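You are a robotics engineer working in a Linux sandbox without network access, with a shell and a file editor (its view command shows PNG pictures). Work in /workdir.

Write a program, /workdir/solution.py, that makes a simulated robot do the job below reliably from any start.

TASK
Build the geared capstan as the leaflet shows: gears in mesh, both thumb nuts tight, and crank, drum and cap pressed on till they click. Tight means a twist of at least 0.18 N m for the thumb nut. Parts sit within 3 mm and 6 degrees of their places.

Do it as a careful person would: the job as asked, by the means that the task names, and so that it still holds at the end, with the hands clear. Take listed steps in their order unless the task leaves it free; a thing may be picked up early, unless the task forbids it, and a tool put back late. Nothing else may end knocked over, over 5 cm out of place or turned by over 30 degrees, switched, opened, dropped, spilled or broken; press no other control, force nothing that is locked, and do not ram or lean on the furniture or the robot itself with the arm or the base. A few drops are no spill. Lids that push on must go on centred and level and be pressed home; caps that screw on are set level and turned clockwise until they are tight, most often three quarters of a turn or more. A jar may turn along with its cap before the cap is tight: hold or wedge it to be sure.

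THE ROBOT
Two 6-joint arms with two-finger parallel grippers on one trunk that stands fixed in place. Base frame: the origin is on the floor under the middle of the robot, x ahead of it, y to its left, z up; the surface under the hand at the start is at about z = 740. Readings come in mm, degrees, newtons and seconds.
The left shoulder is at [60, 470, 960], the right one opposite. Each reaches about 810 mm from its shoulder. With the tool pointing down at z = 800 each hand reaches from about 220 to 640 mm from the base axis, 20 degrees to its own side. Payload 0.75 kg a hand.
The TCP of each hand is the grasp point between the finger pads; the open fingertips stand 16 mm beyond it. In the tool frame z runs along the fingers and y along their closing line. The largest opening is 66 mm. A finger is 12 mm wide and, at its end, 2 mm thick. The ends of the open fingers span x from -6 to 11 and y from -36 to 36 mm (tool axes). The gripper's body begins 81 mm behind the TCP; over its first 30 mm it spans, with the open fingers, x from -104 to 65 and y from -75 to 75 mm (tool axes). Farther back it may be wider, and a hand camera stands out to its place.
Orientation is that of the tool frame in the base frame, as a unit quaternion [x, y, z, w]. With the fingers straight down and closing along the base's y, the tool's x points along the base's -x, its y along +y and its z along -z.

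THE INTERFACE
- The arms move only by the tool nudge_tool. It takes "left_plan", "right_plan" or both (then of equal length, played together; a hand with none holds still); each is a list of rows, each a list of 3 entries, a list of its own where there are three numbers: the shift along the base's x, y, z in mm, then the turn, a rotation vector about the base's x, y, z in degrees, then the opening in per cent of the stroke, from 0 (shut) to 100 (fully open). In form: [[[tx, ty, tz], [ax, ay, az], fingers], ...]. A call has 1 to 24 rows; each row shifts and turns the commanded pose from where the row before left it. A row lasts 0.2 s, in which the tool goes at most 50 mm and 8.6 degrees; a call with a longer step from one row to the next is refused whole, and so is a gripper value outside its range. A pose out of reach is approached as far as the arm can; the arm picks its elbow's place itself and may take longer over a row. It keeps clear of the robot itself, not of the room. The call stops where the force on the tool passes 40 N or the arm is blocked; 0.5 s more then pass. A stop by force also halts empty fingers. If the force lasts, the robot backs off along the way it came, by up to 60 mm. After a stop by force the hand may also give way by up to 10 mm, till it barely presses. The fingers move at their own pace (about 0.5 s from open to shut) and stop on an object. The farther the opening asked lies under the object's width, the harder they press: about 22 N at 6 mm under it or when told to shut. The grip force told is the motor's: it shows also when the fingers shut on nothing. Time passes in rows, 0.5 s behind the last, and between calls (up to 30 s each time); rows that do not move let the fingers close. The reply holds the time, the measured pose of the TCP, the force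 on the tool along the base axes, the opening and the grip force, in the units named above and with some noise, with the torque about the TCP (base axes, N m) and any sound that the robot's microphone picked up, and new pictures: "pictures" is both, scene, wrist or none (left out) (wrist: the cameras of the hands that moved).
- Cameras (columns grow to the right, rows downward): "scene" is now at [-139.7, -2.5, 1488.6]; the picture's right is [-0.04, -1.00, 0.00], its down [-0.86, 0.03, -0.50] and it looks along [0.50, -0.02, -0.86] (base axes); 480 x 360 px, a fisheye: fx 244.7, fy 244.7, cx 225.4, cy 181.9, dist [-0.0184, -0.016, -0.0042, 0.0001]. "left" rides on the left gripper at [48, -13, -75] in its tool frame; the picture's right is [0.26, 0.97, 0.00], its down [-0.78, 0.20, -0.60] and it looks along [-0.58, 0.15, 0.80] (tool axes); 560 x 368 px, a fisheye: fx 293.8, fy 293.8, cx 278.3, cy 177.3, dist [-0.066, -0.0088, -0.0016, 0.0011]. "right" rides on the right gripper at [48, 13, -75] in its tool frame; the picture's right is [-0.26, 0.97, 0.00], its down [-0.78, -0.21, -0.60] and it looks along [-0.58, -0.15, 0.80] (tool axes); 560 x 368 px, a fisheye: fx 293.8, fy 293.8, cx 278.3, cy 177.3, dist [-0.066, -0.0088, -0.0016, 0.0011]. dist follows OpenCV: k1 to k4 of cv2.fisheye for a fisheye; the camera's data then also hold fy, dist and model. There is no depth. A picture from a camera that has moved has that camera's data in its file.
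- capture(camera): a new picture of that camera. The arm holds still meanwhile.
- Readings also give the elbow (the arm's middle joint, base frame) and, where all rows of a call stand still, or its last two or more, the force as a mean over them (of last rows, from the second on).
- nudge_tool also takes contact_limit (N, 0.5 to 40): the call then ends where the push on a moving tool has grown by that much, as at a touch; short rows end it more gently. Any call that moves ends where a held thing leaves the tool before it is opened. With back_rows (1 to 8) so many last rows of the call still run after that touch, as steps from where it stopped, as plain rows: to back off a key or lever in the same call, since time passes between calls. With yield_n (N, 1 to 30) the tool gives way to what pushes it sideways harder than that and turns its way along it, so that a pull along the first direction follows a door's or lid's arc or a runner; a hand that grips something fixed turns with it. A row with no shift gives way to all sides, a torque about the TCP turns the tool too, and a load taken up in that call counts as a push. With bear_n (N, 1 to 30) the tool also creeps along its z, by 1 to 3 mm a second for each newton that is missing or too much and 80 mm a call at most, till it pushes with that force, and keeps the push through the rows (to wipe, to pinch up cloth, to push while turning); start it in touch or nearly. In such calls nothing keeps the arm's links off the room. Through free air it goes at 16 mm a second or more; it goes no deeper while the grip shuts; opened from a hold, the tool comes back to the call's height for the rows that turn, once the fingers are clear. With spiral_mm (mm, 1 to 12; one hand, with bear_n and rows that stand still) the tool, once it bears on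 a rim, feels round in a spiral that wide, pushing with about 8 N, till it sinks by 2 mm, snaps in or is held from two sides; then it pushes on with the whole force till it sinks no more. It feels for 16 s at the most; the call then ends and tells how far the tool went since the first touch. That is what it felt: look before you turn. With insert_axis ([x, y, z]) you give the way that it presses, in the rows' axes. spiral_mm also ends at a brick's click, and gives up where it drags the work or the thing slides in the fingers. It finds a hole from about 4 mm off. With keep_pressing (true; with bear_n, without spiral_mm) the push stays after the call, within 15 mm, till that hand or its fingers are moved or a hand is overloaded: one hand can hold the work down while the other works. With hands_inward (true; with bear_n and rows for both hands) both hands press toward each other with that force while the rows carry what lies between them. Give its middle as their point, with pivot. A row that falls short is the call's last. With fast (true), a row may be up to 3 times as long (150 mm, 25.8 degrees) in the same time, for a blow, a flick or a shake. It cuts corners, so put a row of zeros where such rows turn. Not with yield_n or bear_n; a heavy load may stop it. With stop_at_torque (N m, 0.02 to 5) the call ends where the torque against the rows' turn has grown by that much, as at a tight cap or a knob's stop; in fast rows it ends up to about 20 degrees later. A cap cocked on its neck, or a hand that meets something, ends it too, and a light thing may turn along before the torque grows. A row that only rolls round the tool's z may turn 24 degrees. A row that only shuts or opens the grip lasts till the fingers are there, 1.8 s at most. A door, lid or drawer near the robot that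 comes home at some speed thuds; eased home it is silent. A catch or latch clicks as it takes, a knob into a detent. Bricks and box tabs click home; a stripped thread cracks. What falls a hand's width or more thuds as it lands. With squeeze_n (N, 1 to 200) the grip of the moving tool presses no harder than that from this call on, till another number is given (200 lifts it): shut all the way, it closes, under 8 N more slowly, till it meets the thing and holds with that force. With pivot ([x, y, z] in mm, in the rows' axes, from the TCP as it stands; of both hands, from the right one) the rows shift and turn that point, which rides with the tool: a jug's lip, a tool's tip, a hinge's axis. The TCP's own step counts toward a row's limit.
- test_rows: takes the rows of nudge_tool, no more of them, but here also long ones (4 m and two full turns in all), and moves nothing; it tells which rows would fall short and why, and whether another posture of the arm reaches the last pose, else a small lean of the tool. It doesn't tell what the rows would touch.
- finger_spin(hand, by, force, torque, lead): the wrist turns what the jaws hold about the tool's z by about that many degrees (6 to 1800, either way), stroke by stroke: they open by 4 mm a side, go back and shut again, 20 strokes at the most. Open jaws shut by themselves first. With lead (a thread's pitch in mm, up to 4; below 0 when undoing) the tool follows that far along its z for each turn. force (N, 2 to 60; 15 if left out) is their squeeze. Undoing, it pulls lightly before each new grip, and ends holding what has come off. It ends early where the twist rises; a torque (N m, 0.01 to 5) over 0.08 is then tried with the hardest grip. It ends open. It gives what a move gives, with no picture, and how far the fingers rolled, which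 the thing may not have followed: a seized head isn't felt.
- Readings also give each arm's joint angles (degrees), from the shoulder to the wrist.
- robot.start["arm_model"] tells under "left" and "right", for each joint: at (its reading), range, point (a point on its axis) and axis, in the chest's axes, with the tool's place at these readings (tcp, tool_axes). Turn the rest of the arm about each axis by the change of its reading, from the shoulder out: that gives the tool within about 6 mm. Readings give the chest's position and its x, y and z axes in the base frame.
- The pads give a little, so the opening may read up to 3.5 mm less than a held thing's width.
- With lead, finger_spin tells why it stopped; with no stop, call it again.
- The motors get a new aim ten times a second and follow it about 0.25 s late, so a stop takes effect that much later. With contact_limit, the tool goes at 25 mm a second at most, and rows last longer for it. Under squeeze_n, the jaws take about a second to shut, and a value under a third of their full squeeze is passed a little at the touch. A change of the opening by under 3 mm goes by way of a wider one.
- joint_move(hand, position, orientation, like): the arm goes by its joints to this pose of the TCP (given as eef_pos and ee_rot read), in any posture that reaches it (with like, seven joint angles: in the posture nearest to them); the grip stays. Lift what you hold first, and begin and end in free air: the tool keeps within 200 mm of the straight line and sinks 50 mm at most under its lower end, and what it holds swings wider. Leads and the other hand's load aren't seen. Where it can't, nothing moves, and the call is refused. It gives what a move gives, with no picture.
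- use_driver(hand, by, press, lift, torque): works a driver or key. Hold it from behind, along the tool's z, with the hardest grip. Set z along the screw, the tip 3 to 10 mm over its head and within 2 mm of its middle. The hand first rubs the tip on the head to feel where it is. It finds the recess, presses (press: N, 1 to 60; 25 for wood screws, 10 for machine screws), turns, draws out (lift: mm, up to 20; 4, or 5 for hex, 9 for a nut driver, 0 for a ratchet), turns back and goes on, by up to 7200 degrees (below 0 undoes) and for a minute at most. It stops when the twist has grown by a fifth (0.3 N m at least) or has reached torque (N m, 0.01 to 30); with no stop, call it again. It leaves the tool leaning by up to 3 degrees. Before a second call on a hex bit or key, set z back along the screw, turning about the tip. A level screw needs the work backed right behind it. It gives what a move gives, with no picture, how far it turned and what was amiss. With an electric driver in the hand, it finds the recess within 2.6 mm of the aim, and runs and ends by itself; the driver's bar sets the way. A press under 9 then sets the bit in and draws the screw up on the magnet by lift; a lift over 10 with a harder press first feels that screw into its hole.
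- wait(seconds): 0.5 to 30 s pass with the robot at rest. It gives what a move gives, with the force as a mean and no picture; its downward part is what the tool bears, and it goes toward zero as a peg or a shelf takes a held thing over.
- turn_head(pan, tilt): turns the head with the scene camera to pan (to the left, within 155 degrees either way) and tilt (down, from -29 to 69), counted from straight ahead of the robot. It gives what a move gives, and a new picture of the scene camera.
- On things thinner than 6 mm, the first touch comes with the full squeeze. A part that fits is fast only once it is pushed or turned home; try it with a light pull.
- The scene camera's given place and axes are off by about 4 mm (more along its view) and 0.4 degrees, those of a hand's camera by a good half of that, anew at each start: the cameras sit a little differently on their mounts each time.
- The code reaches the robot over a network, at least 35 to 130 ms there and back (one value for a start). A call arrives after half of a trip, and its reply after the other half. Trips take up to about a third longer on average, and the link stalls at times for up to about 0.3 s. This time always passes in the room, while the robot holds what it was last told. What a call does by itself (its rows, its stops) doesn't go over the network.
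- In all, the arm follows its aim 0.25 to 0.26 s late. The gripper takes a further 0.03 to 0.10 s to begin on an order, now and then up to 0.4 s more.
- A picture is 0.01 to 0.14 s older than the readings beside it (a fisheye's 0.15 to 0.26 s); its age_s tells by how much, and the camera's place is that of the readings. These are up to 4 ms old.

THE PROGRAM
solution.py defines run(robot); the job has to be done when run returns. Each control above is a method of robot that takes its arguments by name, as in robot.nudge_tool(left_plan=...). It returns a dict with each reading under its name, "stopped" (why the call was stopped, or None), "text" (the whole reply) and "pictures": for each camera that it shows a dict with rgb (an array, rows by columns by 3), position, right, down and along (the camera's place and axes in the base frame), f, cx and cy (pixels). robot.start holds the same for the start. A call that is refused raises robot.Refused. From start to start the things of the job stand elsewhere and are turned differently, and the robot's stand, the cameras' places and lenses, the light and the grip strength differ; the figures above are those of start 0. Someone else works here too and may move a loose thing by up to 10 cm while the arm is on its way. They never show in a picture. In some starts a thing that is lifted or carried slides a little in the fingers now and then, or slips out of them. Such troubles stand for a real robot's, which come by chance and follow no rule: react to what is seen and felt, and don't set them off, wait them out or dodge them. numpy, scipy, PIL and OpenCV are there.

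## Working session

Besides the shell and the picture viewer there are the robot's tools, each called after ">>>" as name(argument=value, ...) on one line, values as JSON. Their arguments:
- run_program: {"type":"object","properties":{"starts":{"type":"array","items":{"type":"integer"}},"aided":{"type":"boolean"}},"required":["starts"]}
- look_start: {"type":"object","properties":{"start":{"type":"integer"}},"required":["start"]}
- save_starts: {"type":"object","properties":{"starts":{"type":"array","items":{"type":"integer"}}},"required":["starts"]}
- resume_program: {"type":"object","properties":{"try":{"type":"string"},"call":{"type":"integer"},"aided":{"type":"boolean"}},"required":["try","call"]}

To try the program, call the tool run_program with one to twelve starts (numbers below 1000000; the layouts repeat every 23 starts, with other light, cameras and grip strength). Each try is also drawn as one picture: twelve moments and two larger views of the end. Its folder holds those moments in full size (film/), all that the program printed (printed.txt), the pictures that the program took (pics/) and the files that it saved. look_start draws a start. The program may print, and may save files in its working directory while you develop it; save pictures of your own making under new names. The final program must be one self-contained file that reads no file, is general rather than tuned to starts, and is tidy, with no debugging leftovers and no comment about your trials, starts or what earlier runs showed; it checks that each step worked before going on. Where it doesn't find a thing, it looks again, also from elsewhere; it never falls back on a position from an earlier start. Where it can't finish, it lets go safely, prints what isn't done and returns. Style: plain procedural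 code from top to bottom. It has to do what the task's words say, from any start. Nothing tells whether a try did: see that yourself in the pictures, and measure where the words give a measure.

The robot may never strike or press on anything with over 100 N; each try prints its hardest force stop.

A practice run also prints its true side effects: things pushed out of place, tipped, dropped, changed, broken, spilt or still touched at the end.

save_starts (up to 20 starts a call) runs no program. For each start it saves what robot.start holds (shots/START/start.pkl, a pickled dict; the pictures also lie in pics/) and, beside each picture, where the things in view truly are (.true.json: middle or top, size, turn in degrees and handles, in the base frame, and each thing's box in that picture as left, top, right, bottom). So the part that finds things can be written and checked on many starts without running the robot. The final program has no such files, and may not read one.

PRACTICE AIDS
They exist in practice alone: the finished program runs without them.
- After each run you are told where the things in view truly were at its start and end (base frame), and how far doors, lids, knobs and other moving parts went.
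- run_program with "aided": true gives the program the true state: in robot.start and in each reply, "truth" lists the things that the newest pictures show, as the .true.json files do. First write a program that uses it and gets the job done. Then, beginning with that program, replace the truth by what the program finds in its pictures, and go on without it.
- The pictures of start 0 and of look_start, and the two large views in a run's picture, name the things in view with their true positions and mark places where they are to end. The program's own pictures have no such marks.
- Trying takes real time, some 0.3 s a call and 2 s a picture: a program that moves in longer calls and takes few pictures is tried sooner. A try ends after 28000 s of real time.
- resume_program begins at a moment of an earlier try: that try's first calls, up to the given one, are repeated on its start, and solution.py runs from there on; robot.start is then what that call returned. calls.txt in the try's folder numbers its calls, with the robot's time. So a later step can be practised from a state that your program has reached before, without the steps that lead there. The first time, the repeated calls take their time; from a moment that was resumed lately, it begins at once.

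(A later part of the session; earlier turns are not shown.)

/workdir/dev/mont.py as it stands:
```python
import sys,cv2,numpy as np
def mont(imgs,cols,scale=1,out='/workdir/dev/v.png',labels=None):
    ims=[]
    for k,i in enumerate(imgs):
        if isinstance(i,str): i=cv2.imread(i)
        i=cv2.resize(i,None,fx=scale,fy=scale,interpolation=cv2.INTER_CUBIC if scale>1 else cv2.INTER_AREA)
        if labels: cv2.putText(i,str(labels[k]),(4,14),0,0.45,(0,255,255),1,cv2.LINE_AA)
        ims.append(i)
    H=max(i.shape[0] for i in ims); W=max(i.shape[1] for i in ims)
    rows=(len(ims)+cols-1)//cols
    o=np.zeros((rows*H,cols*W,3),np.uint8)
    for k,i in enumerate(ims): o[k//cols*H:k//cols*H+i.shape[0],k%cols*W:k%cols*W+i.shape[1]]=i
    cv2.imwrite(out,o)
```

>>> run_program(starts=[9], aided=true)

```text
start 9: the program ran to its end; ended at 145 s after 74 calls; force stops 0; side effects: none; picture: runs/005_start9/film.png
truly, at the start (base frame, mm): drive pinion middle [599.0, 80.0, 766.0], turned -143.0 degrees; double gear middle [384.0, 366.0, 750.0], turned -48.0 degrees; double gear middle [309.0, -92.0, 750.0], turned 174.0 degrees; output gear middle [544.0, -83.0, 755.0], turned -48.0 degrees; short spacer middle [339.0, 94.0, 745.0], turned -101.0 degrees; long spacer middle [274.0, 324.0, 751.0], turned 159.0 degrees; bridge pillar middle [647.0, 307.0, 757.0], turned -96.0 degrees; bridge pillar middle [265.0, 369.0, 757.0], turned -38.0 degrees; bridge bar middle [271.0, 171.0, 744.0], turned -91.0 degrees; thumb nut middle [355.0, -164.0, 747.0], turned -158.0 degrees; thumb nut middle [244.0, -82.0, 747.0], turned -165.0 degrees; hand crank middle [416.0, -103.0, 754.0], turned -101.0 degrees; capstan drum middle [536.0, -160.0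, 763.0], turned 116.0 degrees; drum cap middle [418.0, -331.0, 748.0], turned 167.0 degrees; capstan bedplate middle [445.0, 100.0, 775.0], turned -90.0 degrees; launch battery middle [345.0, -370.0, 750.0], turned -86.0 degrees
truly, at the end (base frame, mm): drive pinion middle [599.0, 80.0, 766.0], turned -143.0 degrees; double gear middle [384.0, 366.0, 750.0], turned -48.0 degrees; double gear middle [309.0, -92.0, 750.0], turned 174.0 degrees; output gear middle [544.0, -83.0, 755.0], turned -48.0 degrees; short spacer middle [339.0, 94.0, 745.0], turned -101.0 degrees; long spacer middle [274.0, 324.0, 751.0], turned 159.0 degrees; bridge pillar middle [647.0, 307.0, 757.0], turned -96.0 degrees; bridge pillar middle [265.0, 369.0, 757.0], turned -38.0 degrees; bridge bar middle [271.0, 171.0, 744.0], turned -91.0 degrees; thumb nut middle [355.0, -164.0, 747.0], turned -158.0 degrees; thumb nut middle [244.0, -82.0, 747.0], turned -165.0 degrees; hand crank middle [416.0, -103.0, 754.0], turned -101.0 degrees; capstan drum middle [536.0, -160.0, 763.0], turned 116.0 degrees; drum cap middle [418.0, -331.0, 748.0], turned 167.0 degrees; capstan bedplate middle [445.0, 100.0, 775.0], turned -90.0 degrees; launch battery middle [345.0, -370.0, 750.0], turned -86.0 degrees
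 -12.2] aerr [-0.9  0.5  0. ] F [0.0, -0.5, -3.7] M [0.06, -0.07, -0.04] w 66.0 0.1 None
 right t 105.6 cmd [544. -83. 900.] err [-3.7 -2.5 -3.3] aerr [0.  1.5 0. ] F [-13.6, -11.5, -1.6] M [-0.01, 0.0, -0.12] w 66.0 0.1 None
green right t 107.2 cmd [544. -83. 796.] err [-2.3 -1.1  1. ] aerr [0.6 1.  0.2] F [1.2, 1.6, 2.8] M [-0.14, 0.08, -0.08] w 66.0 0.0 None
green right t 109.0 cmd [544. -83. 786.] err [ -7.9  -2.9 -16.3] aerr [-0.3  2.9  0.4] F [13.4, 7.9, -6.3] M [-0.07, 0.16, -0.08] w 66.0 0.2 None
 right t 110.2 cmd [544. -83. 900.] err [ -6.   -1.1 -21.8] aerr [-0.6  3.1  1.1] F [-0.2, -0.3, -5.2] M [0.06, -0.03, 0.09] w 66.0 0.1 None
 right t 112.3 cmd [ 536. -160.  900.] err [-4.   0.7 -1.2] aerr [0.8 0.8 0.7] F [-16.7, -9.8, -1.6] M [0.07, -0.02, 0.08] w 66.0 0.1 None
drum right t 113.8 cmd [ 536. -160.  811.] err [-1.6  1.6  3.1] aerr [1.1 0.4 0.5] F [2.2, 1.3, 4.3] M [-0.03, 0.14, 0.04] w 66.0 0.1 None
drum right t 116.0 cmd [ 536. -160.  791.] err [ -2.6  -6.7 -11.2] aerr [-0.4  1.   0.7] F [9.5, 7.2, -5.7] M [-0.13, 0.11, -0.02] w 66.0 0.1 None
 right t 117.4 cmd [ 536. -160.  900.] err [ -1.7  -5.7 -17.3] aerr [-0.6  1.5  0.4] F [-0.2, -0.8, -4.8] M [0.05, -0.1, -0.02] w 66.0 0.1 None
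 right t 119.2 cmd [ 418. -331.  900.] err [-0.2  1.8 -1.2] aerr [ 0.9  1.  -0.3] F [8.6, 4.6, -1.6] M [-0.03, -0.09, -0.1] w 66.0 0.0 None
cap right t 120.7 cmd [ 418. -331.  781.] err [-0.7  0.   8.1] aerr [1.1 0.2 0. ] F [1.6, 0.3, 3.0] M [-0.1, 0.1, -0.04] w 66.0 0.0 None
cap right t 124.9 cmd [ 418. -331.  781.] err [-4.1 -4.7  4.5] aerr [-1.4 -0.2  0.8] F [-6.3, -5.0, 2.3] M [0.06, -0.09, 0.25] w 66.0 0.0 None
 right t 126.1 cmd [ 418. -331.  900.] err [-4.6 -3.8 -5. ] aerr [-1.9  0.5  0.2] F [0.5, 0.7, -4.3] M [0.01, -0.11, -0.07] w 66.0 0.1 None
 right t 129.1 cmd [ 300. -200. 1000.] err [ 1.6 -4.5 -4.2] aerr [-0.3  0.5 -0.6] F [0.2, 0.3, -4.8] M [0.01, -0.13, -0.09] w 66.0 0.1 None
 left t 130.8 cmd [330. 100. 950.] err [-80.7 -46.4  15.2] aerr [ -9.7  13.2 -72.6] F [-6.0, 10.6, -3.2] M [-0.03, -0.16, -0.1] w 66.0 0.0 None
grip right t 134.4 cmd [ 330. -130. 1020.] err [-3.2 -1.5 -0.1] aerr [-0.1  1.7  1.3] F [-8.0, -3.4, -0.8] M [-0.13, -0.01, -0.13] w 66.0 0.1 None
 left t 137.8 cmd [330. 100. 950.] err [-78.8 -51.4  15.6] aerr [ 12.5  11.8 -72.1] F [1.6, -3.1, 1.5] M [0.08, 0.07, 0.12] w 66.0 0.1 None
closed left t 144.4 cmd [330. 100. 950.] err [-79.3 -51.7  10.8] aerr [-11.   -8.8 -73. ] F [6.0, -10.6, 0.3] M [0.13, -0.02, -0.13] w 0.0 23.6 None
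```

```bash
cd /workdir; ls runs; head -1 runs/*start9/printed.txt | cut -c1-400
```

```text
002_start1
004_start0
005_start9
<class 'list'> [{'name': 'drive pinion', 'centre': [599.0, 80.0, 766.0], 'size': [27.0, 27.0, 53.0], 'yaw': -143.0, 'tilt': 0, 'foot_top_z': [740.0, 793.0]}, {'name': 'double gear', 'centre': [384.0, 366.0, 750.0], 'size': [51.0, 51.0, 21.0], 'yaw': -48.0, 'tilt': 0, 'foot_top_z': [740.0, 761.0]}, {'name': 'double
```

```bash
cd /workdir; sed -n 2,48p runs/005_start9/printed.txt | cut -c1-110; cd dev; cat > ld.py <<'E'
import pickle,numpy as np,cv2
def load(run): return pickle.load(open(f'/workdir/runs/{run}/log.pkl','rb'))
def pics(run,tags=None):
    o=[]
    for t,r in load(run):
        for c,p in (r.get('pictures') or {}).items():
            if tags is None or t in tags: o.append((t,c,p,r))
    return o
def bgr(p,rot=True):
    i=np.ascontiguousarray(p['rgb'][...,::-1])
    return cv2.rotate(i,cv2.ROTATE_180) if rot else i
E
python3 -c "
from mont import *; from ld import *
P=[x for x in pics('005_start9') if x[0] not in ('plate','grip','closed','bar')]
mont([bgr(p)[90:300,170:400] for t,c,p,r in P],6,1.1,labels=[t for t,c,p,r in P])
"
```

```text
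 right t 2.0 cmd [ 250. -350. 1050.] err [0.4 1.5 8.6] aerr [ 0.7 -0.2 -0.2] F [3.5, 4.2, 2.8] M [0.0, -0.12, 
plate left t 3.9 cmd [440. 100. 900.] err [-5.6  2.1 -2.8] aerr [0.2 0.2 0. ] F [-11.9, 10.9, -0.8] M [-0.07, 
plate left t 5.5 cmd [440. 170. 860.] err [-3.7  0.8 -9.3] aerr [0.5 0.8 0. ] F [10.3, -8.7, -3.2] M [0.13, 0.
plate left t 7.1 cmd [440.  50. 860.] err [-5.5  2.7 -5.4] aerr [ 0.3  0.3 -0.5] F [-12.8, 13.8, 0.1] M [-0.12
plate left t 9.3 cmd [460. 100. 850.] err [ -5.2   0.7 -13.5] aerr [0.4 1.9 0.1] F [13.3, -12.8, -2.7] M [0.15
plate left t 11.5 cmd [440. 130. 840.] err [ -4.6   0.2 -10.7] aerr [0.6 2.5 0.3] F [11.2, -9.7, -2.7] M [0.06
plate left t 15.8 cmd [440. 100. 850.] err [-2.7  3.4 -2.5] aerr [ 0.9 -0.4  0. ] F [-10.6, 10.2, 0.8] M [-0.0
plate left t 18.2 cmd [430. 110. 840.] err [ -1.3   3.5 -10.1] aerr [0.3 0.8 0.5] F [7.6, -9.6, -4.7] M [0.02,
plate left t 20.0 cmd [430. 170. 850.] err [-3.7 -0.6 -6.3] aerr [ 0.   1.4 -0.5] F [5.9, -7.1, -4.8] M [0.11,
plate left t 21.8 cmd [450.  50. 850.] err [-2.   4.6 -4.7] aerr [ 0.1  1.1 -0.1] F [-7.9, 7.3, 0.6] M [-0.07,
plate left t 24.4 cmd [350. 200. 900.] err [-1.1 -2.2 -2.1] aerr [ 0.   0.2 -0.5] F [6.3, -6.9, -2.4] M [-0.07
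plate left t 26.2 cmd [300. 300. 950.] err [ 0.  -2.2  3. ] aerr [-0.6  0.8  0.2] F [7.0, -6.0, 0.1] M [0.0, -
plate left t 28.4 cmd [500. 250. 880.] err [-5.6 -1.3 -1.6] aerr [-0.2  1.9 -0. ] F [-12.5, 4.6, 0.1] M [-0.05
plate left t 31.3 cmd [480. 100. 920.] err [-1.4  1.3 -3.9] aerr [1.  2.3 0.4] F [-16.2, 14.5, -2.9] M [-0.18,
plate left t 34.1 cmd [440. 100. 900.] err [14.5  2.3 -6.4] aerr [ 3.6  0.4 51.6] F [15.3, -13.5, -0.6] M [0.0
plate left t 34.9 cmd [440. 100. 900.] err [13.7  1.2 -6.8] aerr [  3.3  -2.8 141.3] F [13.4, -12.0, -1.0] M [
 left t 35.7 cmd [384. 366. 900.] err [  60.9 -251.1   -4.8] aerr [  3.1  -3.3 141.4] F [13.2, -13.0, -0.1] M 
blue left t 37.2 cmd [384. 366. 786.] err [  61.3 -250.6    9.3] aerr [  0.9  -2.4 140.9] F [2.5, -1.7, 2.9] M
blue left t 39.0 cmd [384. 366. 776.] err [  62. -248.    1.] aerr [-58.1  -3.2 128.5] F [6.6, -7.9, -1.6] M [
 left t 40.4 cmd [384. 366. 900.] err [  60.3 -245.8   -7. ] aerr [-56.8  -4.1 129. ] F [-0.5, 1.4, -6.2] M [-
 left t 41.8 cmd [274. 324. 900.] err [  64.7 -245.5    6.2] aerr [  1.1  -3.9 141.8] F [-6.8, 11.3, -0.9] M [
long left t 43.4 cmd [274. 324. 787.] err [  64.5 -248.3    9.6] aerr [  0.4  -3.  141.5] F [1.8, -1.7, 4.3] M
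long left t 44.5 cmd [274. 324. 777.] err [  61.7 -245.4    5.6] aerr [  13.9  -32.7 -139.5] F [6.8, -9.7, -4.
 left t 45.9 cmd [274. 324. 900.] err [  59.8 -246.     1.7] aerr [  14.4  -32.  -139.9] F [0.1, 0.7, -4.9] M 
 left t 49.0 cmd [265. 369. 900.] err [  62.1 -252.1   18.4] aerr [ -27.1   15.7 -142.3] F [2.5, -2.4, 1.6] M 
pillar left t 50.6 cmd [265. 369. 789.] err [  61.2 -250.8   19.6] aerr [ -26.9   15.7 -141.7] F [-0.3, -0.6, 
pillar left t 53.4 cmd [265. 369. 784.] err [  60.9 -245.7    8.5] aerr [   4.4   40.5 -139.3] F [7.2, -9.1, -
 left t 54.5 cmd [265. 369. 900.] err [  59.2 -244.5    3.2] aerr [   4.1   41.2 -139.2] F [0.3, 1.3, -5.5] M 
 left t 56.3 cmd [339.  94. 900.] err [ 18.9 -76.5  13.2] aerr [ -0.5  14.4 -76.6] F [-9.2, 15.1, -2.1] M [-0.
short left t 58.1 cmd [339.  94. 776.] err [ 18.3 -79.   18.5] aerr [ -0.9  13.7 -76.6] F [1.6, -1.8, 3.3] M [
short left t 60.5 cmd [339.  94. 776.] err [ 12.6 -75.8   2.8] aerr [  9.5 -14.8 -76.6] F [9.2, -13.5, -4.8] M
 left t 61.8 cmd [339.  94. 900.] err [ 13.2 -78.4  -2.3] aerr [  9.4 -14.2 -77.3] F [-0.3, 1.2, -5.1] M [-0.1
 left t 64.8 cmd [271. 171. 900.] err [ 15.9 -81.8   9.1] aerr [ -9.1  10.3 -78.1] F [6.9, -10.2, -1.4] M [0.0
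bar left t 66.4 cmd [271. 171. 819.] err [ 15.9 -80.6  20.5] aerr [ -9.4   9.1 -77.6] F [1.2, -2.1, 3.0] M [0.
bar left t 69.8 cmd [271. 171. 779.] err [ 18.4 -78.9  20.6] aerr [  8.7  10.6 -76.8] F [2.3, -2.6, 2.9] M [0.
bar left t 72.7 cmd [271. 171. 789.] err [ 16.5 -75.1  10.8] aerr [ 19.8   4.3 -76.3] F [5.6, -9.4, -3.7] M [0
 left t 73.9 cmd [271. 171. 900.] err [ 16.3 -74.3   5.4] aerr [ 20.1   4.8 -76.3] F [-0.5, 1.1, -4.1] M [-0.0
 left t 76.1 cmd [599.  80. 900.] err [-82.5 -51.   10.8] aerr [ 29.5  -4.7 -68.5] F [-6.4, 6.0, -0.3] M [-0.0
pinion left t 77.8 cmd [599.  80. 808.] err [-83.9 -49.5   5.3] aerr [ 29.5  -4.3 -69.1] F [12.1, -12.6, -1.0]
pinion left t 79.3 cmd [599.  80. 798.] err [-83.3 -45.4  -2.2] aerr [ 35.8   2.2 -66.4] F [15.6, -16.2, -5.4]
 left t 80.5 cmd [599.  80. 900.] err [-81.  -47.8  -8. ] aerr [ 35.8   3.  -66. ] F [-1.5, 1.5, -4.9] M [0.0,
 left t 83.1 cmd [ 300.  300. 1000.] err [-78.4 -54.7  19.3] aerr [ -9.9  12.7 -73.3] F [4.8, -6.4, 2.0] M [-0
 right t 85.3 cmd [309. -92. 900.] err [ 0.  -6.4  1.3] aerr [-0.1  1.1 -0.7] F [-5.3, -7.7, -0.5] M [0.03, -0
yellow right t 86.8 cmd [309. -92. 786.] err [ 3.6 -0.9  5.5] aerr [ 0.6  0.6 -0.4] F [0.3, 0.6, 2.9] M [-0.12
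yellow right t 89.2 cmd [309. -92. 781.] err [-4.9 -2.2 -4.4] aerr [-0.6  2.4  0.4] F [5.8, 7.5, -4.4] M [-0.0
 right t 90.4 cmd [309. -92. 900.] err [ -6.5  -4.8 -10.2] aerr [-1.   2.5  0.5] F [0.4, -0.9, -5.5] M [0.05, 
 right t 92.4 cmd [ 355. -164.  900.] err [-3.8 -2.1  3.3] aerr [0.7 0.9 0.9] F [-5.9, -6.9, -0.7] M [0.06, 0.
```

View /workdir/dev/v.png

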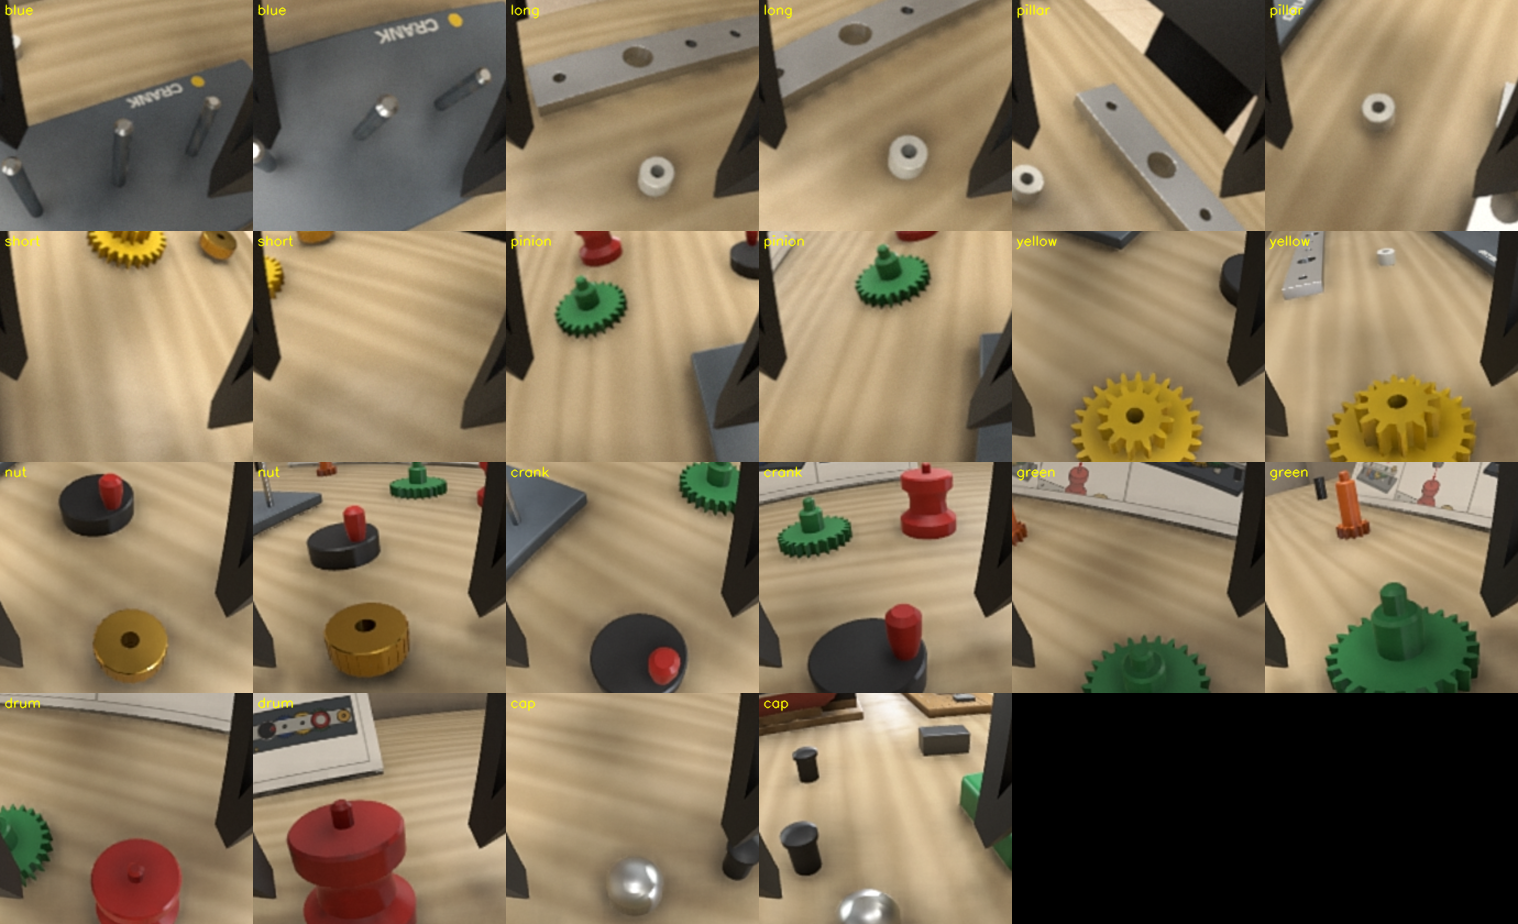

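```bash
cd /workdir/dev; cat > cam.py <<'E'
import numpy as np,cv2
from kin import rotv
class Cam:
    def __init__(s,p):
        s.f=p['f']; s.fy=p['fy']; s.c=np.array([p['cx'],p['cy']]); s.k=np.array(p['dist'])
        R=np.array([p['right'],p['down'],p['along']],float).T
        u,_,vt=np.linalg.svd(R); s.R=u@vt; s.p=np.array(p['position'],float); s.rgb=p['rgb']
    def pc(s,X):
        r=np.hypot(X[...,0],X[...,1])+1e-9; t=np.arctan2(r,X[...,2]); t2=t*t
        k=s.k; d=t*(1+t2*(k[0]+t2*(k[1]+t2*(k[2]+t2*k[3]))))
        return X[...,:2]*(s.f*d/r)[...,None]+s.c
    def proj(s,X): return s.pc((np.asarray(X,float)-s.p)@s.R)
    def rayc(s,uv):
        m=(np.asarray(uv,float)-s.c)/s.f; d=np.hypot(m[...,0],m[...,1])+1e-9; t=d.copy(); k=s.k
        for _ in range(8):
            t2=t*t; t=d/(1+t2*(k[0]+t2*(k[1]+t2*(k[2]+t2*k[3]))))
        return np.concatenate([m*(np.sin(t)/d)[...,None],np.cos(t)[...,None]],-1)
    def ray(s,uv): return s.rayc(uv)@s.R.T
    def hit(s,uv,z):
        d=s.ray(uv); return s.p+d*((z-s.p[2])/d[...,2])[...,None]
def draw(img,uv,col,sc=1,closed=False):
    cv2.polylines(img,[np.round(((uv+.5)*sc-.5)*16).astype(np.int32)],closed,col,1,cv2.LINE_AA,4)
def seg(a,b,n=20): return np.linspace(np.array(a,float),np.array(b,float),n)
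E
python3 - <<'E'
from mont import *; from ld import *; from cam import *
P=pics('005_start9',['plate'])[:12]
ims=[]
for t,c,p,r in P:
    C=Cam(p); im=bgr(p,False)
    cs=[(403,-20),(487,-20),(487,220),(403,220)]
    for i in range(4): draw(im,C.proj(seg((*cs[i],750),(*cs[(i+1)%4],750))),(0,255,0))
    for y,h in ((200,810),(154,790),(118,790),(82,790),(46,790),(0,810)): draw(im,C.proj(seg((445,y,750),(445,y,h))),(0,0,255))
    ims.append(cv2.rotate(im,cv2.ROTATE_180))
mont(ims,3,0.9)
E
```

```text
(no output)
```

View /workdir/dev/v.png

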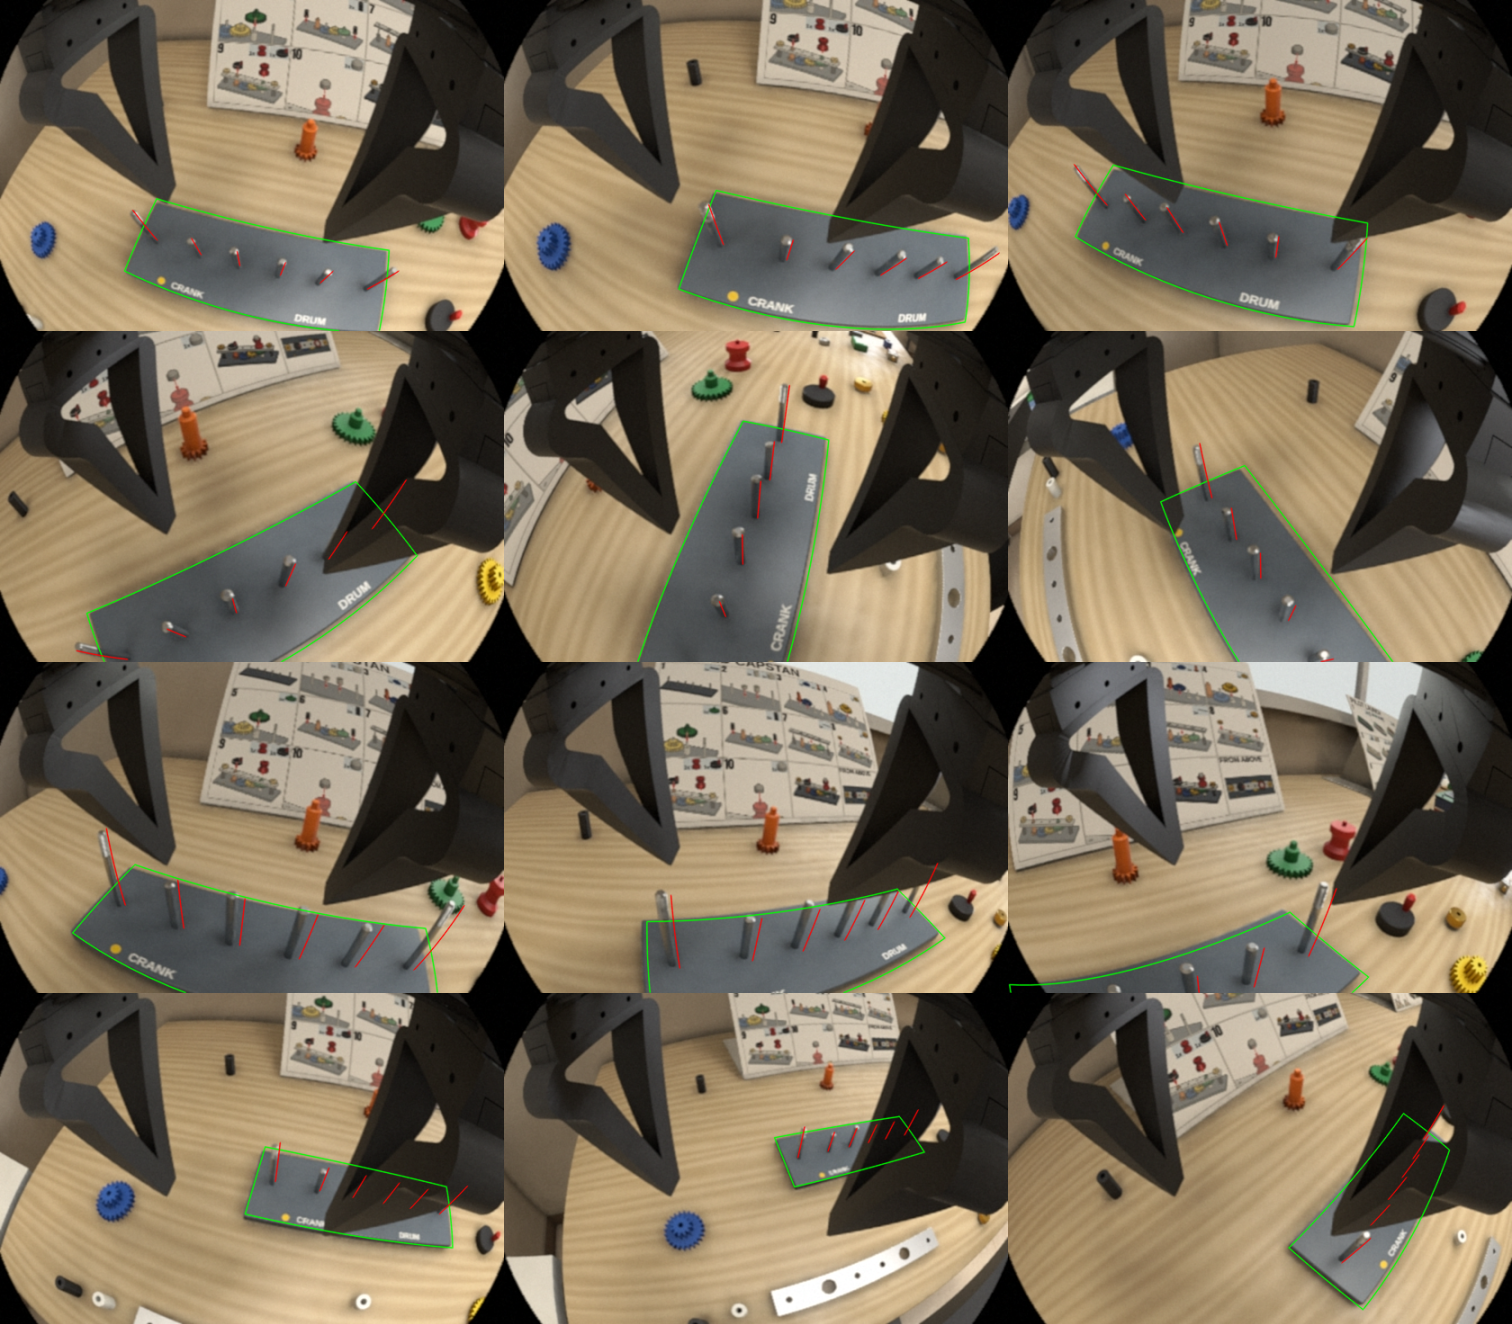

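```bash
cd /workdir/dev; python3 - <<'E'
from mont import *; from ld import *; from cam import *
P=pics('005_start9',['plate'])
Q=pics('005_start9',['blue','closed','grip'])
ims=[bgr(P[6][2])[160:368,60:340],bgr(P[7][2])[160:368,130:410],bgr(Q[1][2])[90:298,170:450],bgr(P[9][2])[120:328,250:530]]
ims=[cv2.resize(i,None,fx=2.6,fy=2.6,interpolation=cv2.INTER_CUBIC) for i in ims]
ims+=[cv2.resize(cv2.convertScaleAbs(bgr(q[2]),alpha=1.5),None,fx=1.3,fy=1.3) for q in (Q[2],Q[4])]
print([q[:2] for q in Q])
mont(ims,2,1)
E
```

```text
[('blue', 'left'), ('blue', 'left'), ('grip', 'right'), ('grip', 'right'), ('closed', 'left'), ('grip', 'right')]
```

View /workdir/dev/v.png

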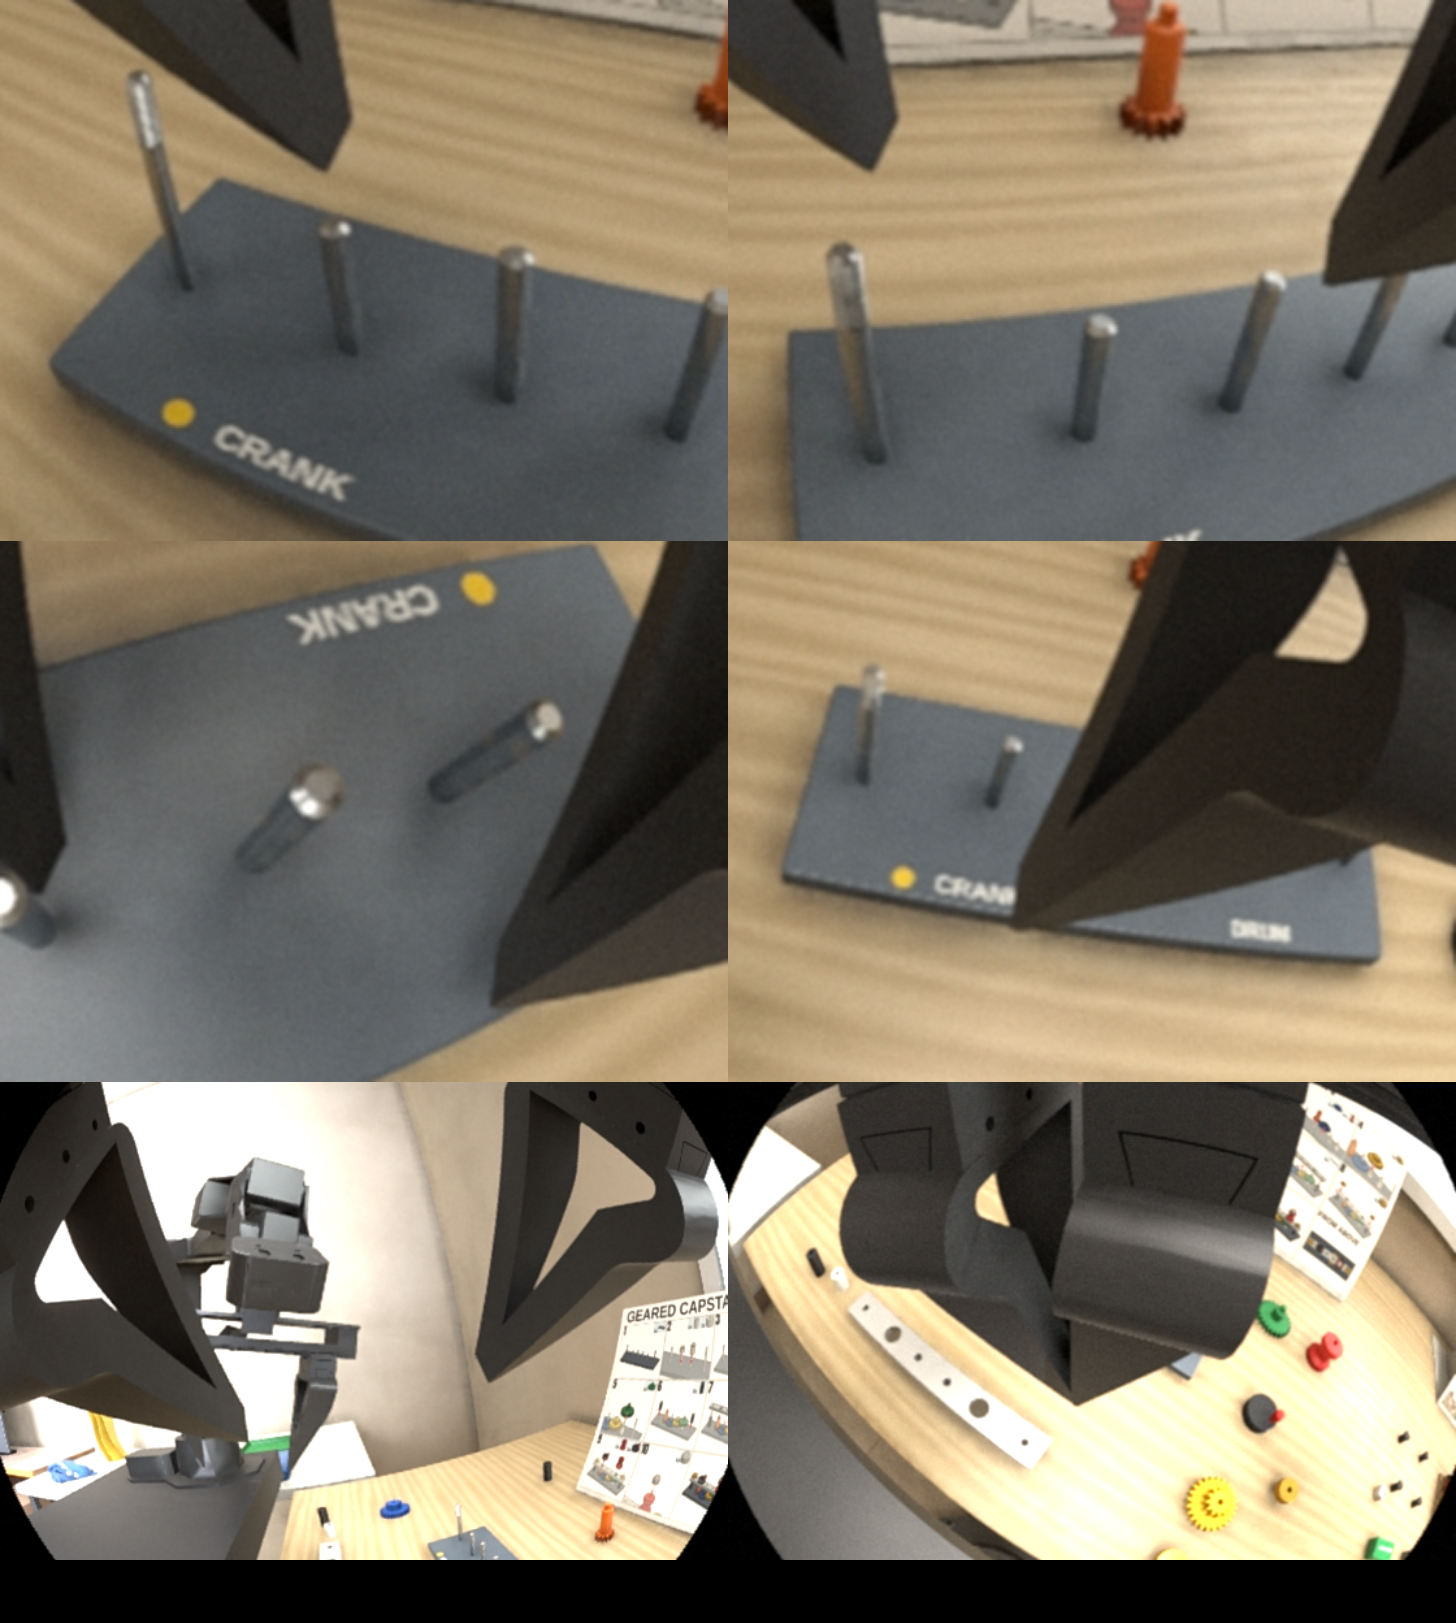

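```bash
cd /workdir; cat > dev/explib.py <<'E'
import numpy as np, pickle, time, os
from scipy.spatial.transform import Rotation as Rot
DOWN = np.array([[-1.,0,0],[0,1,0],[0,0,-1]])
S = {}
LOG = []
SH={'left':np.array([60,470,960.]),'right':np.array([60,-470,960.])}
def rv(v): return Rot.from_rotvec(np.radians(v)).as_matrix()
def rz(a): c,s=np.cos(a),np.sin(a); return np.array([[c,-s,0],[s,c,0],[0,0,1]])
def ry(a): c,s=np.cos(a),np.sin(a); return np.array([[c,0,s],[0,1,0],[-s,0,c]])
def tool(yaw=0,tilt=0): return rv([0,0,yaw])@rv([0,-tilt,0])@DOWN
UP=np.array([59.55,0,300.]); L1=np.linalg.norm(UP); A1=np.arctan2(UP[0],UP[2]); L2=300.; L3=199.8
def fk(h,q,full=False):
    R0=rz(q[0]); R1=R0@ry(q[1]); R2=R1@ry(q[2]); R3=R2@rz(q[3]); R4=R3@ry(q[4]); R=R4@rz(q[5])
    s=SH[h]; e=s+R1@UP; w=e+R2[:,2]*L2; p=w+R[:,2]*L3
    if full: return p,R,np.array([s,s,e,w,w,w]),np.array([R0[:,2],R0[:,1],R1[:,1],R2[:,2],R3[:,1],R[:,2]])
    return p,R
def jac(h,q):
    p,R,P,A=fk(h,q,True); return np.vstack([np.cross(A,p-P).T,A.T])
def ik(h,p,R):
    w=np.array(p)-R[:,2]*L3-SH[h]; d=np.linalg.norm(w)
    if d>L1+L2: return None
    bend=np.arccos((d*d-L1*L1-L2*L2)/(2*L1*L2))
    q0=np.arctan2(w[1],w[0]); q1=np.arctan2(np.hypot(w[0],w[1]),w[2])-np.arctan2(L2*np.sin(bend),L1+L2*np.cos(bend))-A1; q2=bend+A1
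    W=(rz(q0)@ry(q1+q2)).T@R
    return np.array([q0,q1,q2,np.arctan2(W[1,2],W[0,2]),np.arccos(W[2,2]),np.arctan2(W[2,1],-W[2,0])])
def ok(q): return q is not None and q[1]<np.radians(69.5) and abs(q[5])<np.radians(172) and q[4]<np.radians(124)
def init(robot):
    S['robot']=robot; S['r']=robot.start
    for h in ('left','right'):
        S[h]=dict(p=np.array(robot.start[h+'_eef_pos'],float), R=Rot.from_quat(robot.start[h+'_ee_rot']).as_matrix(), g=min(100,robot.start[h+'_width']/66*100))
def pose(h):
    r=S['r']; return np.array(r[h+'_eef_pos'],float), Rot.from_quat(r[h+'_ee_rot']).as_matrix()
def keep(r,tag=''):
    if 'clock' in r: S['r']=r
    r=dict(r); r['cmd']={h:dict(S[h]) for h in ('left','right')}
    LOG.append((tag,r))
    return r
def rows_to(h,p,R,g=None,step=40,astep=8,n=None):
    c=S[h]; p=np.array(p,float)
    qa,qb=ik(h,c['p'],c['R']),ik(h,p,R)
    assert ok(qb),(p,qb)
    d=p-c['p']
    roll=(qb[5]-qa[5])-(qb[0]-qa[0])
    rest=Rot.from_matrix(R@rz(-roll)@c['R'].T).as_rotvec()
    n=n or max(1,int(np.ceil(max(np.linalg.norm(d)/step,np.degrees(np.linalg.norm(rest)+abs(roll))/astep))))
    if g is not None: c['g']=g
    rows=[]; Ra=c['R']
    for i in range(1,n+1):
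        Rb=Rot.from_rotvec(rest*i/n).as_matrix()@c['R']@rz(roll*i/n)
        rows.append([(d/n).tolist(),np.degrees(Rot.from_matrix(Rb@Ra.T).as_rotvec()).tolist(),float(c['g'])]); Ra=Rb
    c['p']=p; c['R']=R
    return rows
def show(h,tag=''):
    pm,Rm=pose(h); r=S['r']; c=S[h]
    print(tag,h[0],'t',r['clock'],'p',np.round(pm,1),'err',np.round(pm-c['p'],1),'aerr',np.round(np.degrees(Rot.from_matrix(Rm@c['R'].T).as_rotvec()),1),'F',r[h+'_wrist_force'],'w',r[h+'_width'],r[h+'_grip_force'],r['stopped'] or '')
def go(h,p=None,R=None,g=None,pic=None,still=0,tag='',step=40,n=None,quiet=True,**kw):
    c=S[h]
    rows=rows_to(h,c['p'] if p is None else p,c['R'] if R is None else R,g,step=step,n=n)
    rows+= [[[0,0,0],[0,0,0],float(c['g'])]]*still
    while rows:
        part,rows=rows[:24],rows[24:]
        k=dict(kw)
        if pic and not rows: k['pictures']=pic
        r=keep(S['robot'].nudge_tool(**{h+'_plan':part},**k),tag)
    if not quiet or r['stopped']: show(h,tag)
    return r
def snap(h,tag=''):
    return keep(S['robot'].capture(camera=h),tag)
def dump(name='log.pkl'):
    pickle.dump(LOG,open(name,'wb'))
E
cat > dev/exp3.py <<'E'
def run(robot):
    init(robot)
    rng=np.random.default_rng(1)
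    go('right',[330,-330,950],tool(30,-20))
    go('left',[420,400,900],tool(0,-20))
    for g in (100,80,60,40,25,12,0,100):
        for h in ('left','right'): go(h,g=g,still=4,pic='wrist',tag='sweep')
    go('right',[250,-350,1050],DOWN)
    for p,y,t in [([440,100,900],0,0),([440,170,860],0,0),([440,50,860],0,0),([440,110,870],-45,0),([440,130,850],-90,0),([440,100,860],45,0),
                  ([430,110,850],0,25),([430,170,860],-30,30),([450,50,860],-50,30),([330,130,900],0,0),([300,300,950],-50,0),([500,250,880],-90,0),([480,100,920],-135,0),([480,150,920],-170,0),([440,100,900],-90,0),([440,100,900],0,0)]:
        go('left',p,tool(y,t),still=2,pic='wrist',tag='plate')
    for d in ([0,20,0],[0,-20,0],[20,0,0],[-20,0,0],[0,0,30],[0,0,-30]):
        go('left',np.array([440,100,870])+d,tool(0,0))
        go('left',[440,100,870],still=2,pic='wrist',tag='plate')
    for d in (20,-20):
        go('left',R=tool(d,0))
        go('left',R=tool(0,0),still=2,pic='wrist',tag='plate')
    for base in ([440,100,880],[300,300,880]):
        go('left',base,DOWN)
        for i in range(40):
            sc=[1,3,8][i%3]
            go('left',np.clip(S['left']['p']+rng.normal(size=3)*sc,np.array(base)-20,np.array(base)+20),rv(np.clip(rng.normal(size=3)*sc*.4,-4,4))@DOWN,still=i%2*3,tag='fric')
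    dump()
E
cat dev/explib.py dev/exp3.py > solution.py
```

```text
(no output)
```

>>> run_program(starts=[8,10,13], aided=true)

```text
start 8: the program ran to its end; ended at 189 s after 133 calls; force stops 0; side effects: none; picture: runs/006_start8/film.png
truly, at the start (base frame, mm): drive pinion middle [413.0, 479.0, 766.0], turned 143.0 degrees; double gear middle [271.0, 341.0, 750.0], turned -67.0 degrees; double gear middle [643.0, -102.0, 750.0], turned -96.0 degrees; output gear middle [344.0, -83.0, 755.0], turned 125.0 degrees; short spacer middle [347.0, 207.0, 745.0], turned 117.0 degrees; long spacer middle [409.0, 363.0, 751.0], turned -129.0 degrees; bridge pillar middle [520.0, 133.0, 757.0], turned -34.0 degrees; bridge pillar middle [327.0, 422.0, 757.0], turned -36.0 degrees; bridge bar middle [288.0, 135.0, 744.0], turned -90.0 degrees; thumb nut middle [591.0, -309.0, 747.0], turned 4.0 degrees; thumb nut middle [343.0, 56.0, 747.0], turned -12.0 degrees; hand crank middle [448.0, -242.0, 754.0], turned 2.0 degrees; capstan drum middle [456.0, -133.0, 763.0], turned -96.0 degrees; drum cap middle [526.0, -101.0, 748.0], turned -37.0 degrees; capstan bedplate middle [445.0, 100.0, 775.0], turned -90.0 degrees; launch motor middle [270.0, -361.0, 750.0], turned -96.0 degrees
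truly, at the end (base frame, mm): drive pinion middle [413.0, 479.0, 766.0], turned 143.0 degrees; double gear middle [271.0, 341.0, 750.0], turned -67.0 degrees; double gear middle [643.0, -102.0, 750.0], turned -96.0 degrees; output gear middle [344.0, -83.0, 755.0], turned 125.0 degrees; short spacer middle [347.0, 207.0, 745.0], turned 117.0 degrees; long spacer middle [409.0, 363.0, 751.0], turned -129.0 degrees; bridge pillar middle [520.0, 133.0, 757.0], turned -34.0 degrees; bridge pillar middle [327.0, 422.0, 757.0], turned -36.0 degrees; bridge bar middle [288.0, 135.0, 744.0], turned -90.0 degrees; thumb nut middle [591.0, -309.0, 747.0], turned 4.0 degrees; thumb nut middle [343.0, 56.0, 747.0], turned -12.0 degrees; hand crank middle [448.0, -242.0, 754.0], turned 2.0 degrees; capstan drum middle [456.0, -133.0, 763.0], turned -96.0 degrees; capstan bedplate middle [445.0, 100.0, 775.0], turned -90.0 degrees; launch motor middle [270.0, -361.0, 750.0], turned -96.0 degrees; steering servo middle [265.0, -450.0, 753.0], turned -82.0 degrees

start 10: the program ran to its end; ended at 184 s after 133 calls; force stops 0; side effects: none; picture: runs/006_start10/film.png
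truly, at the start (base frame, mm): drive pinion middle [243.0, 319.0, 766.0], turned -24.0 degrees; double gear middle [576.0, 261.0, 750.0], turned 3.0 degrees; double gear middle [535.0, 62.0, 750.0], turned -165.0 degrees; output gear middle [377.0, -240.0, 755.0], turned -73.0 degrees; short spacer middle [464.0, 317.0, 745.0], turned 92.0 degrees; long spacer middle [463.0, 391.0, 751.0], turned 15.0 degrees; bridge pillar middle [279.0, 256.0, 757.0], turned -140.0 degrees; bridge pillar middle [435.0, 263.0, 757.0], turned -43.0 degrees; bridge bar middle [290.0, 100.0, 744.0], turned 115.0 degrees; thumb nut middle [255.0, -214.0, 747.0], turned 95.0 degrees; thumb nut middle [514.0, -237.0, 747.0], turned -66.0 degrees; hand crank middle [518.0, -137.0, 754.0], turned -14.0 degrees; capstan drum middle [536.0, -67.0, 763.0], turned 164.0 degrees; drum cap middle [418.0, -150.0, 748.0], turned 23.0 degrees; capstan bedplate middle [445.0, 100.0, 775.0], turned -90.0 degrees; launch motor middle [270.0, -361.0, 750.0], turned -96.0 degrees
truly, at the end (base frame, mm): drive pinion middle [243.0, 319.0, 766.0], turned -24.0 degrees; double gear middle [576.0, 261.0, 750.0], turned 3.0 degrees; double gear middle [535.0, 62.0, 750.0], turned -165.0 degrees; output gear middle [377.0, -240.0, 755.0], turned -73.0 degrees; short spacer middle [464.0, 317.0, 745.0], turned 92.0 degrees; long spacer middle [463.0, 391.0, 751.0], turned 15.0 degrees; bridge pillar middle [279.0, 256.0, 757.0], turned -140.0 degrees; bridge pillar middle [435.0, 263.0, 757.0], turned -43.0 degrees; bridge bar middle [290.0, 100.0, 744.0], turned 115.0 degrees; thumb nut middle [255.0, -214.0, 747.0], turned 95.0 degrees; thumb nut middle [514.0, -237.0, 747.0], turned -66.0 degrees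; hand crank middle [518.0, -137.0, 754.0], turned -14.0 degrees; capstan drum middle [536.0, -67.0, 763.0], turned 164.0 degrees; drum cap middle [418.0, -150.0, 748.0], turned 23.0 degrees; capstan bedplate middle [445.0, 100.0, 775.0], turned -90.0 degrees; launch motor middle [270.0, -361.0, 750.0], turned -96.0 degrees

start 13: the program ran to its end; ended at 183 s after 133 calls; force stops 0; side effects: none; picture: runs/006_start13/film.png
truly, at the start (base frame, mm): drive pinion middle [554.0, 95.0, 766.0], turned -169.0 degrees; double gear middle [265.0, 190.0, 750.0], turned -146.0 degrees; double gear middle [535.0, -209.0, 750.0], turned -10.0 degrees; output gear middle [392.0, -79.0, 755.0], turned -114.0 degrees; long spacer middle [419.0, 313.0, 751.0], turned -5.0 degrees; bridge pillar middle [525.0, 179.0, 757.0], turned -117.0 degrees; bridge pillar middle [457.0, 349.0, 757.0], turned 6.0 degrees; bridge bar middle [307.0, 9.0, 744.0], turned 91.0 degrees; thumb nut middle [563.0, 47.0, 747.0], turned 177.0 degrees; thumb nut middle [358.0, -156.0, 747.0], turned 94.0 degrees; hand crank middle [548.0, -121.0, 754.0], turned 100.0 degrees; capstan drum middle [361.0, -259.0, 763.0], turned -79.0 degrees; drum cap middle [412.0, -150.0, 748.0], turned -142.0 degrees; capstan bedplate middle [445.0, 100.0, 775.0], turned -90.0 degrees; capstan leaflet middle [710.0, 96.0, 873.0], turned -86.0 degrees; launch motor middle [270.0, -361.0, 750.0], turned -96.0 degrees
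truly, at the end (base frame, mm): drive pinion middle [554.0, 95.0, 766.0], turned -169.0 degrees; double gear middle [265.0, 190.0, 750.0], turned -146.0 degrees; double gear middle [535.0, -209.0, 750.0], turned -10.0 degrees; output gear middle [392.0, -79.0, 755.0], turned -114.0 degrees; long spacer middle [419.0, 313.0, 751.0], turned -5.0 degrees; bridge pillar middle [525.0, 179.0, 757.0], turned -117.0 degrees; bridge pillar middle [457.0, 349.0, 757.0], turned 6.0 degrees; bridge bar middle [307.0, 9.0, 744.0], turned 91.0 degrees; thumb nut middle [563.0, 47.0, 747.0], turned 177.0 degrees; thumb nut middle [358.0, -156.0, 747.0], turned 94.0 degrees; hand crank middle [548.0, -121.0, 754.0], turned 100.0 degrees; capstan drum middle [361.0, -259.0, 763.0], turned -79.0 degrees; drum cap middle [412.0, -150.0, 748.0], turned -142.0 degrees; capstan bedplate middle [445.0, 100.0, 775.0], turned -90.0 degrees; launch motor middle [270.0, -361.0, 750.0], turned -96.0 degrees; steering servo middle [265.0, -450.0, 753.0], turned -82.0 degrees
```

```bash
cd /workdir; ls runs
```

```text
002_start1
004_start0
005_start9
006_start10
006_start13
006_start8
```

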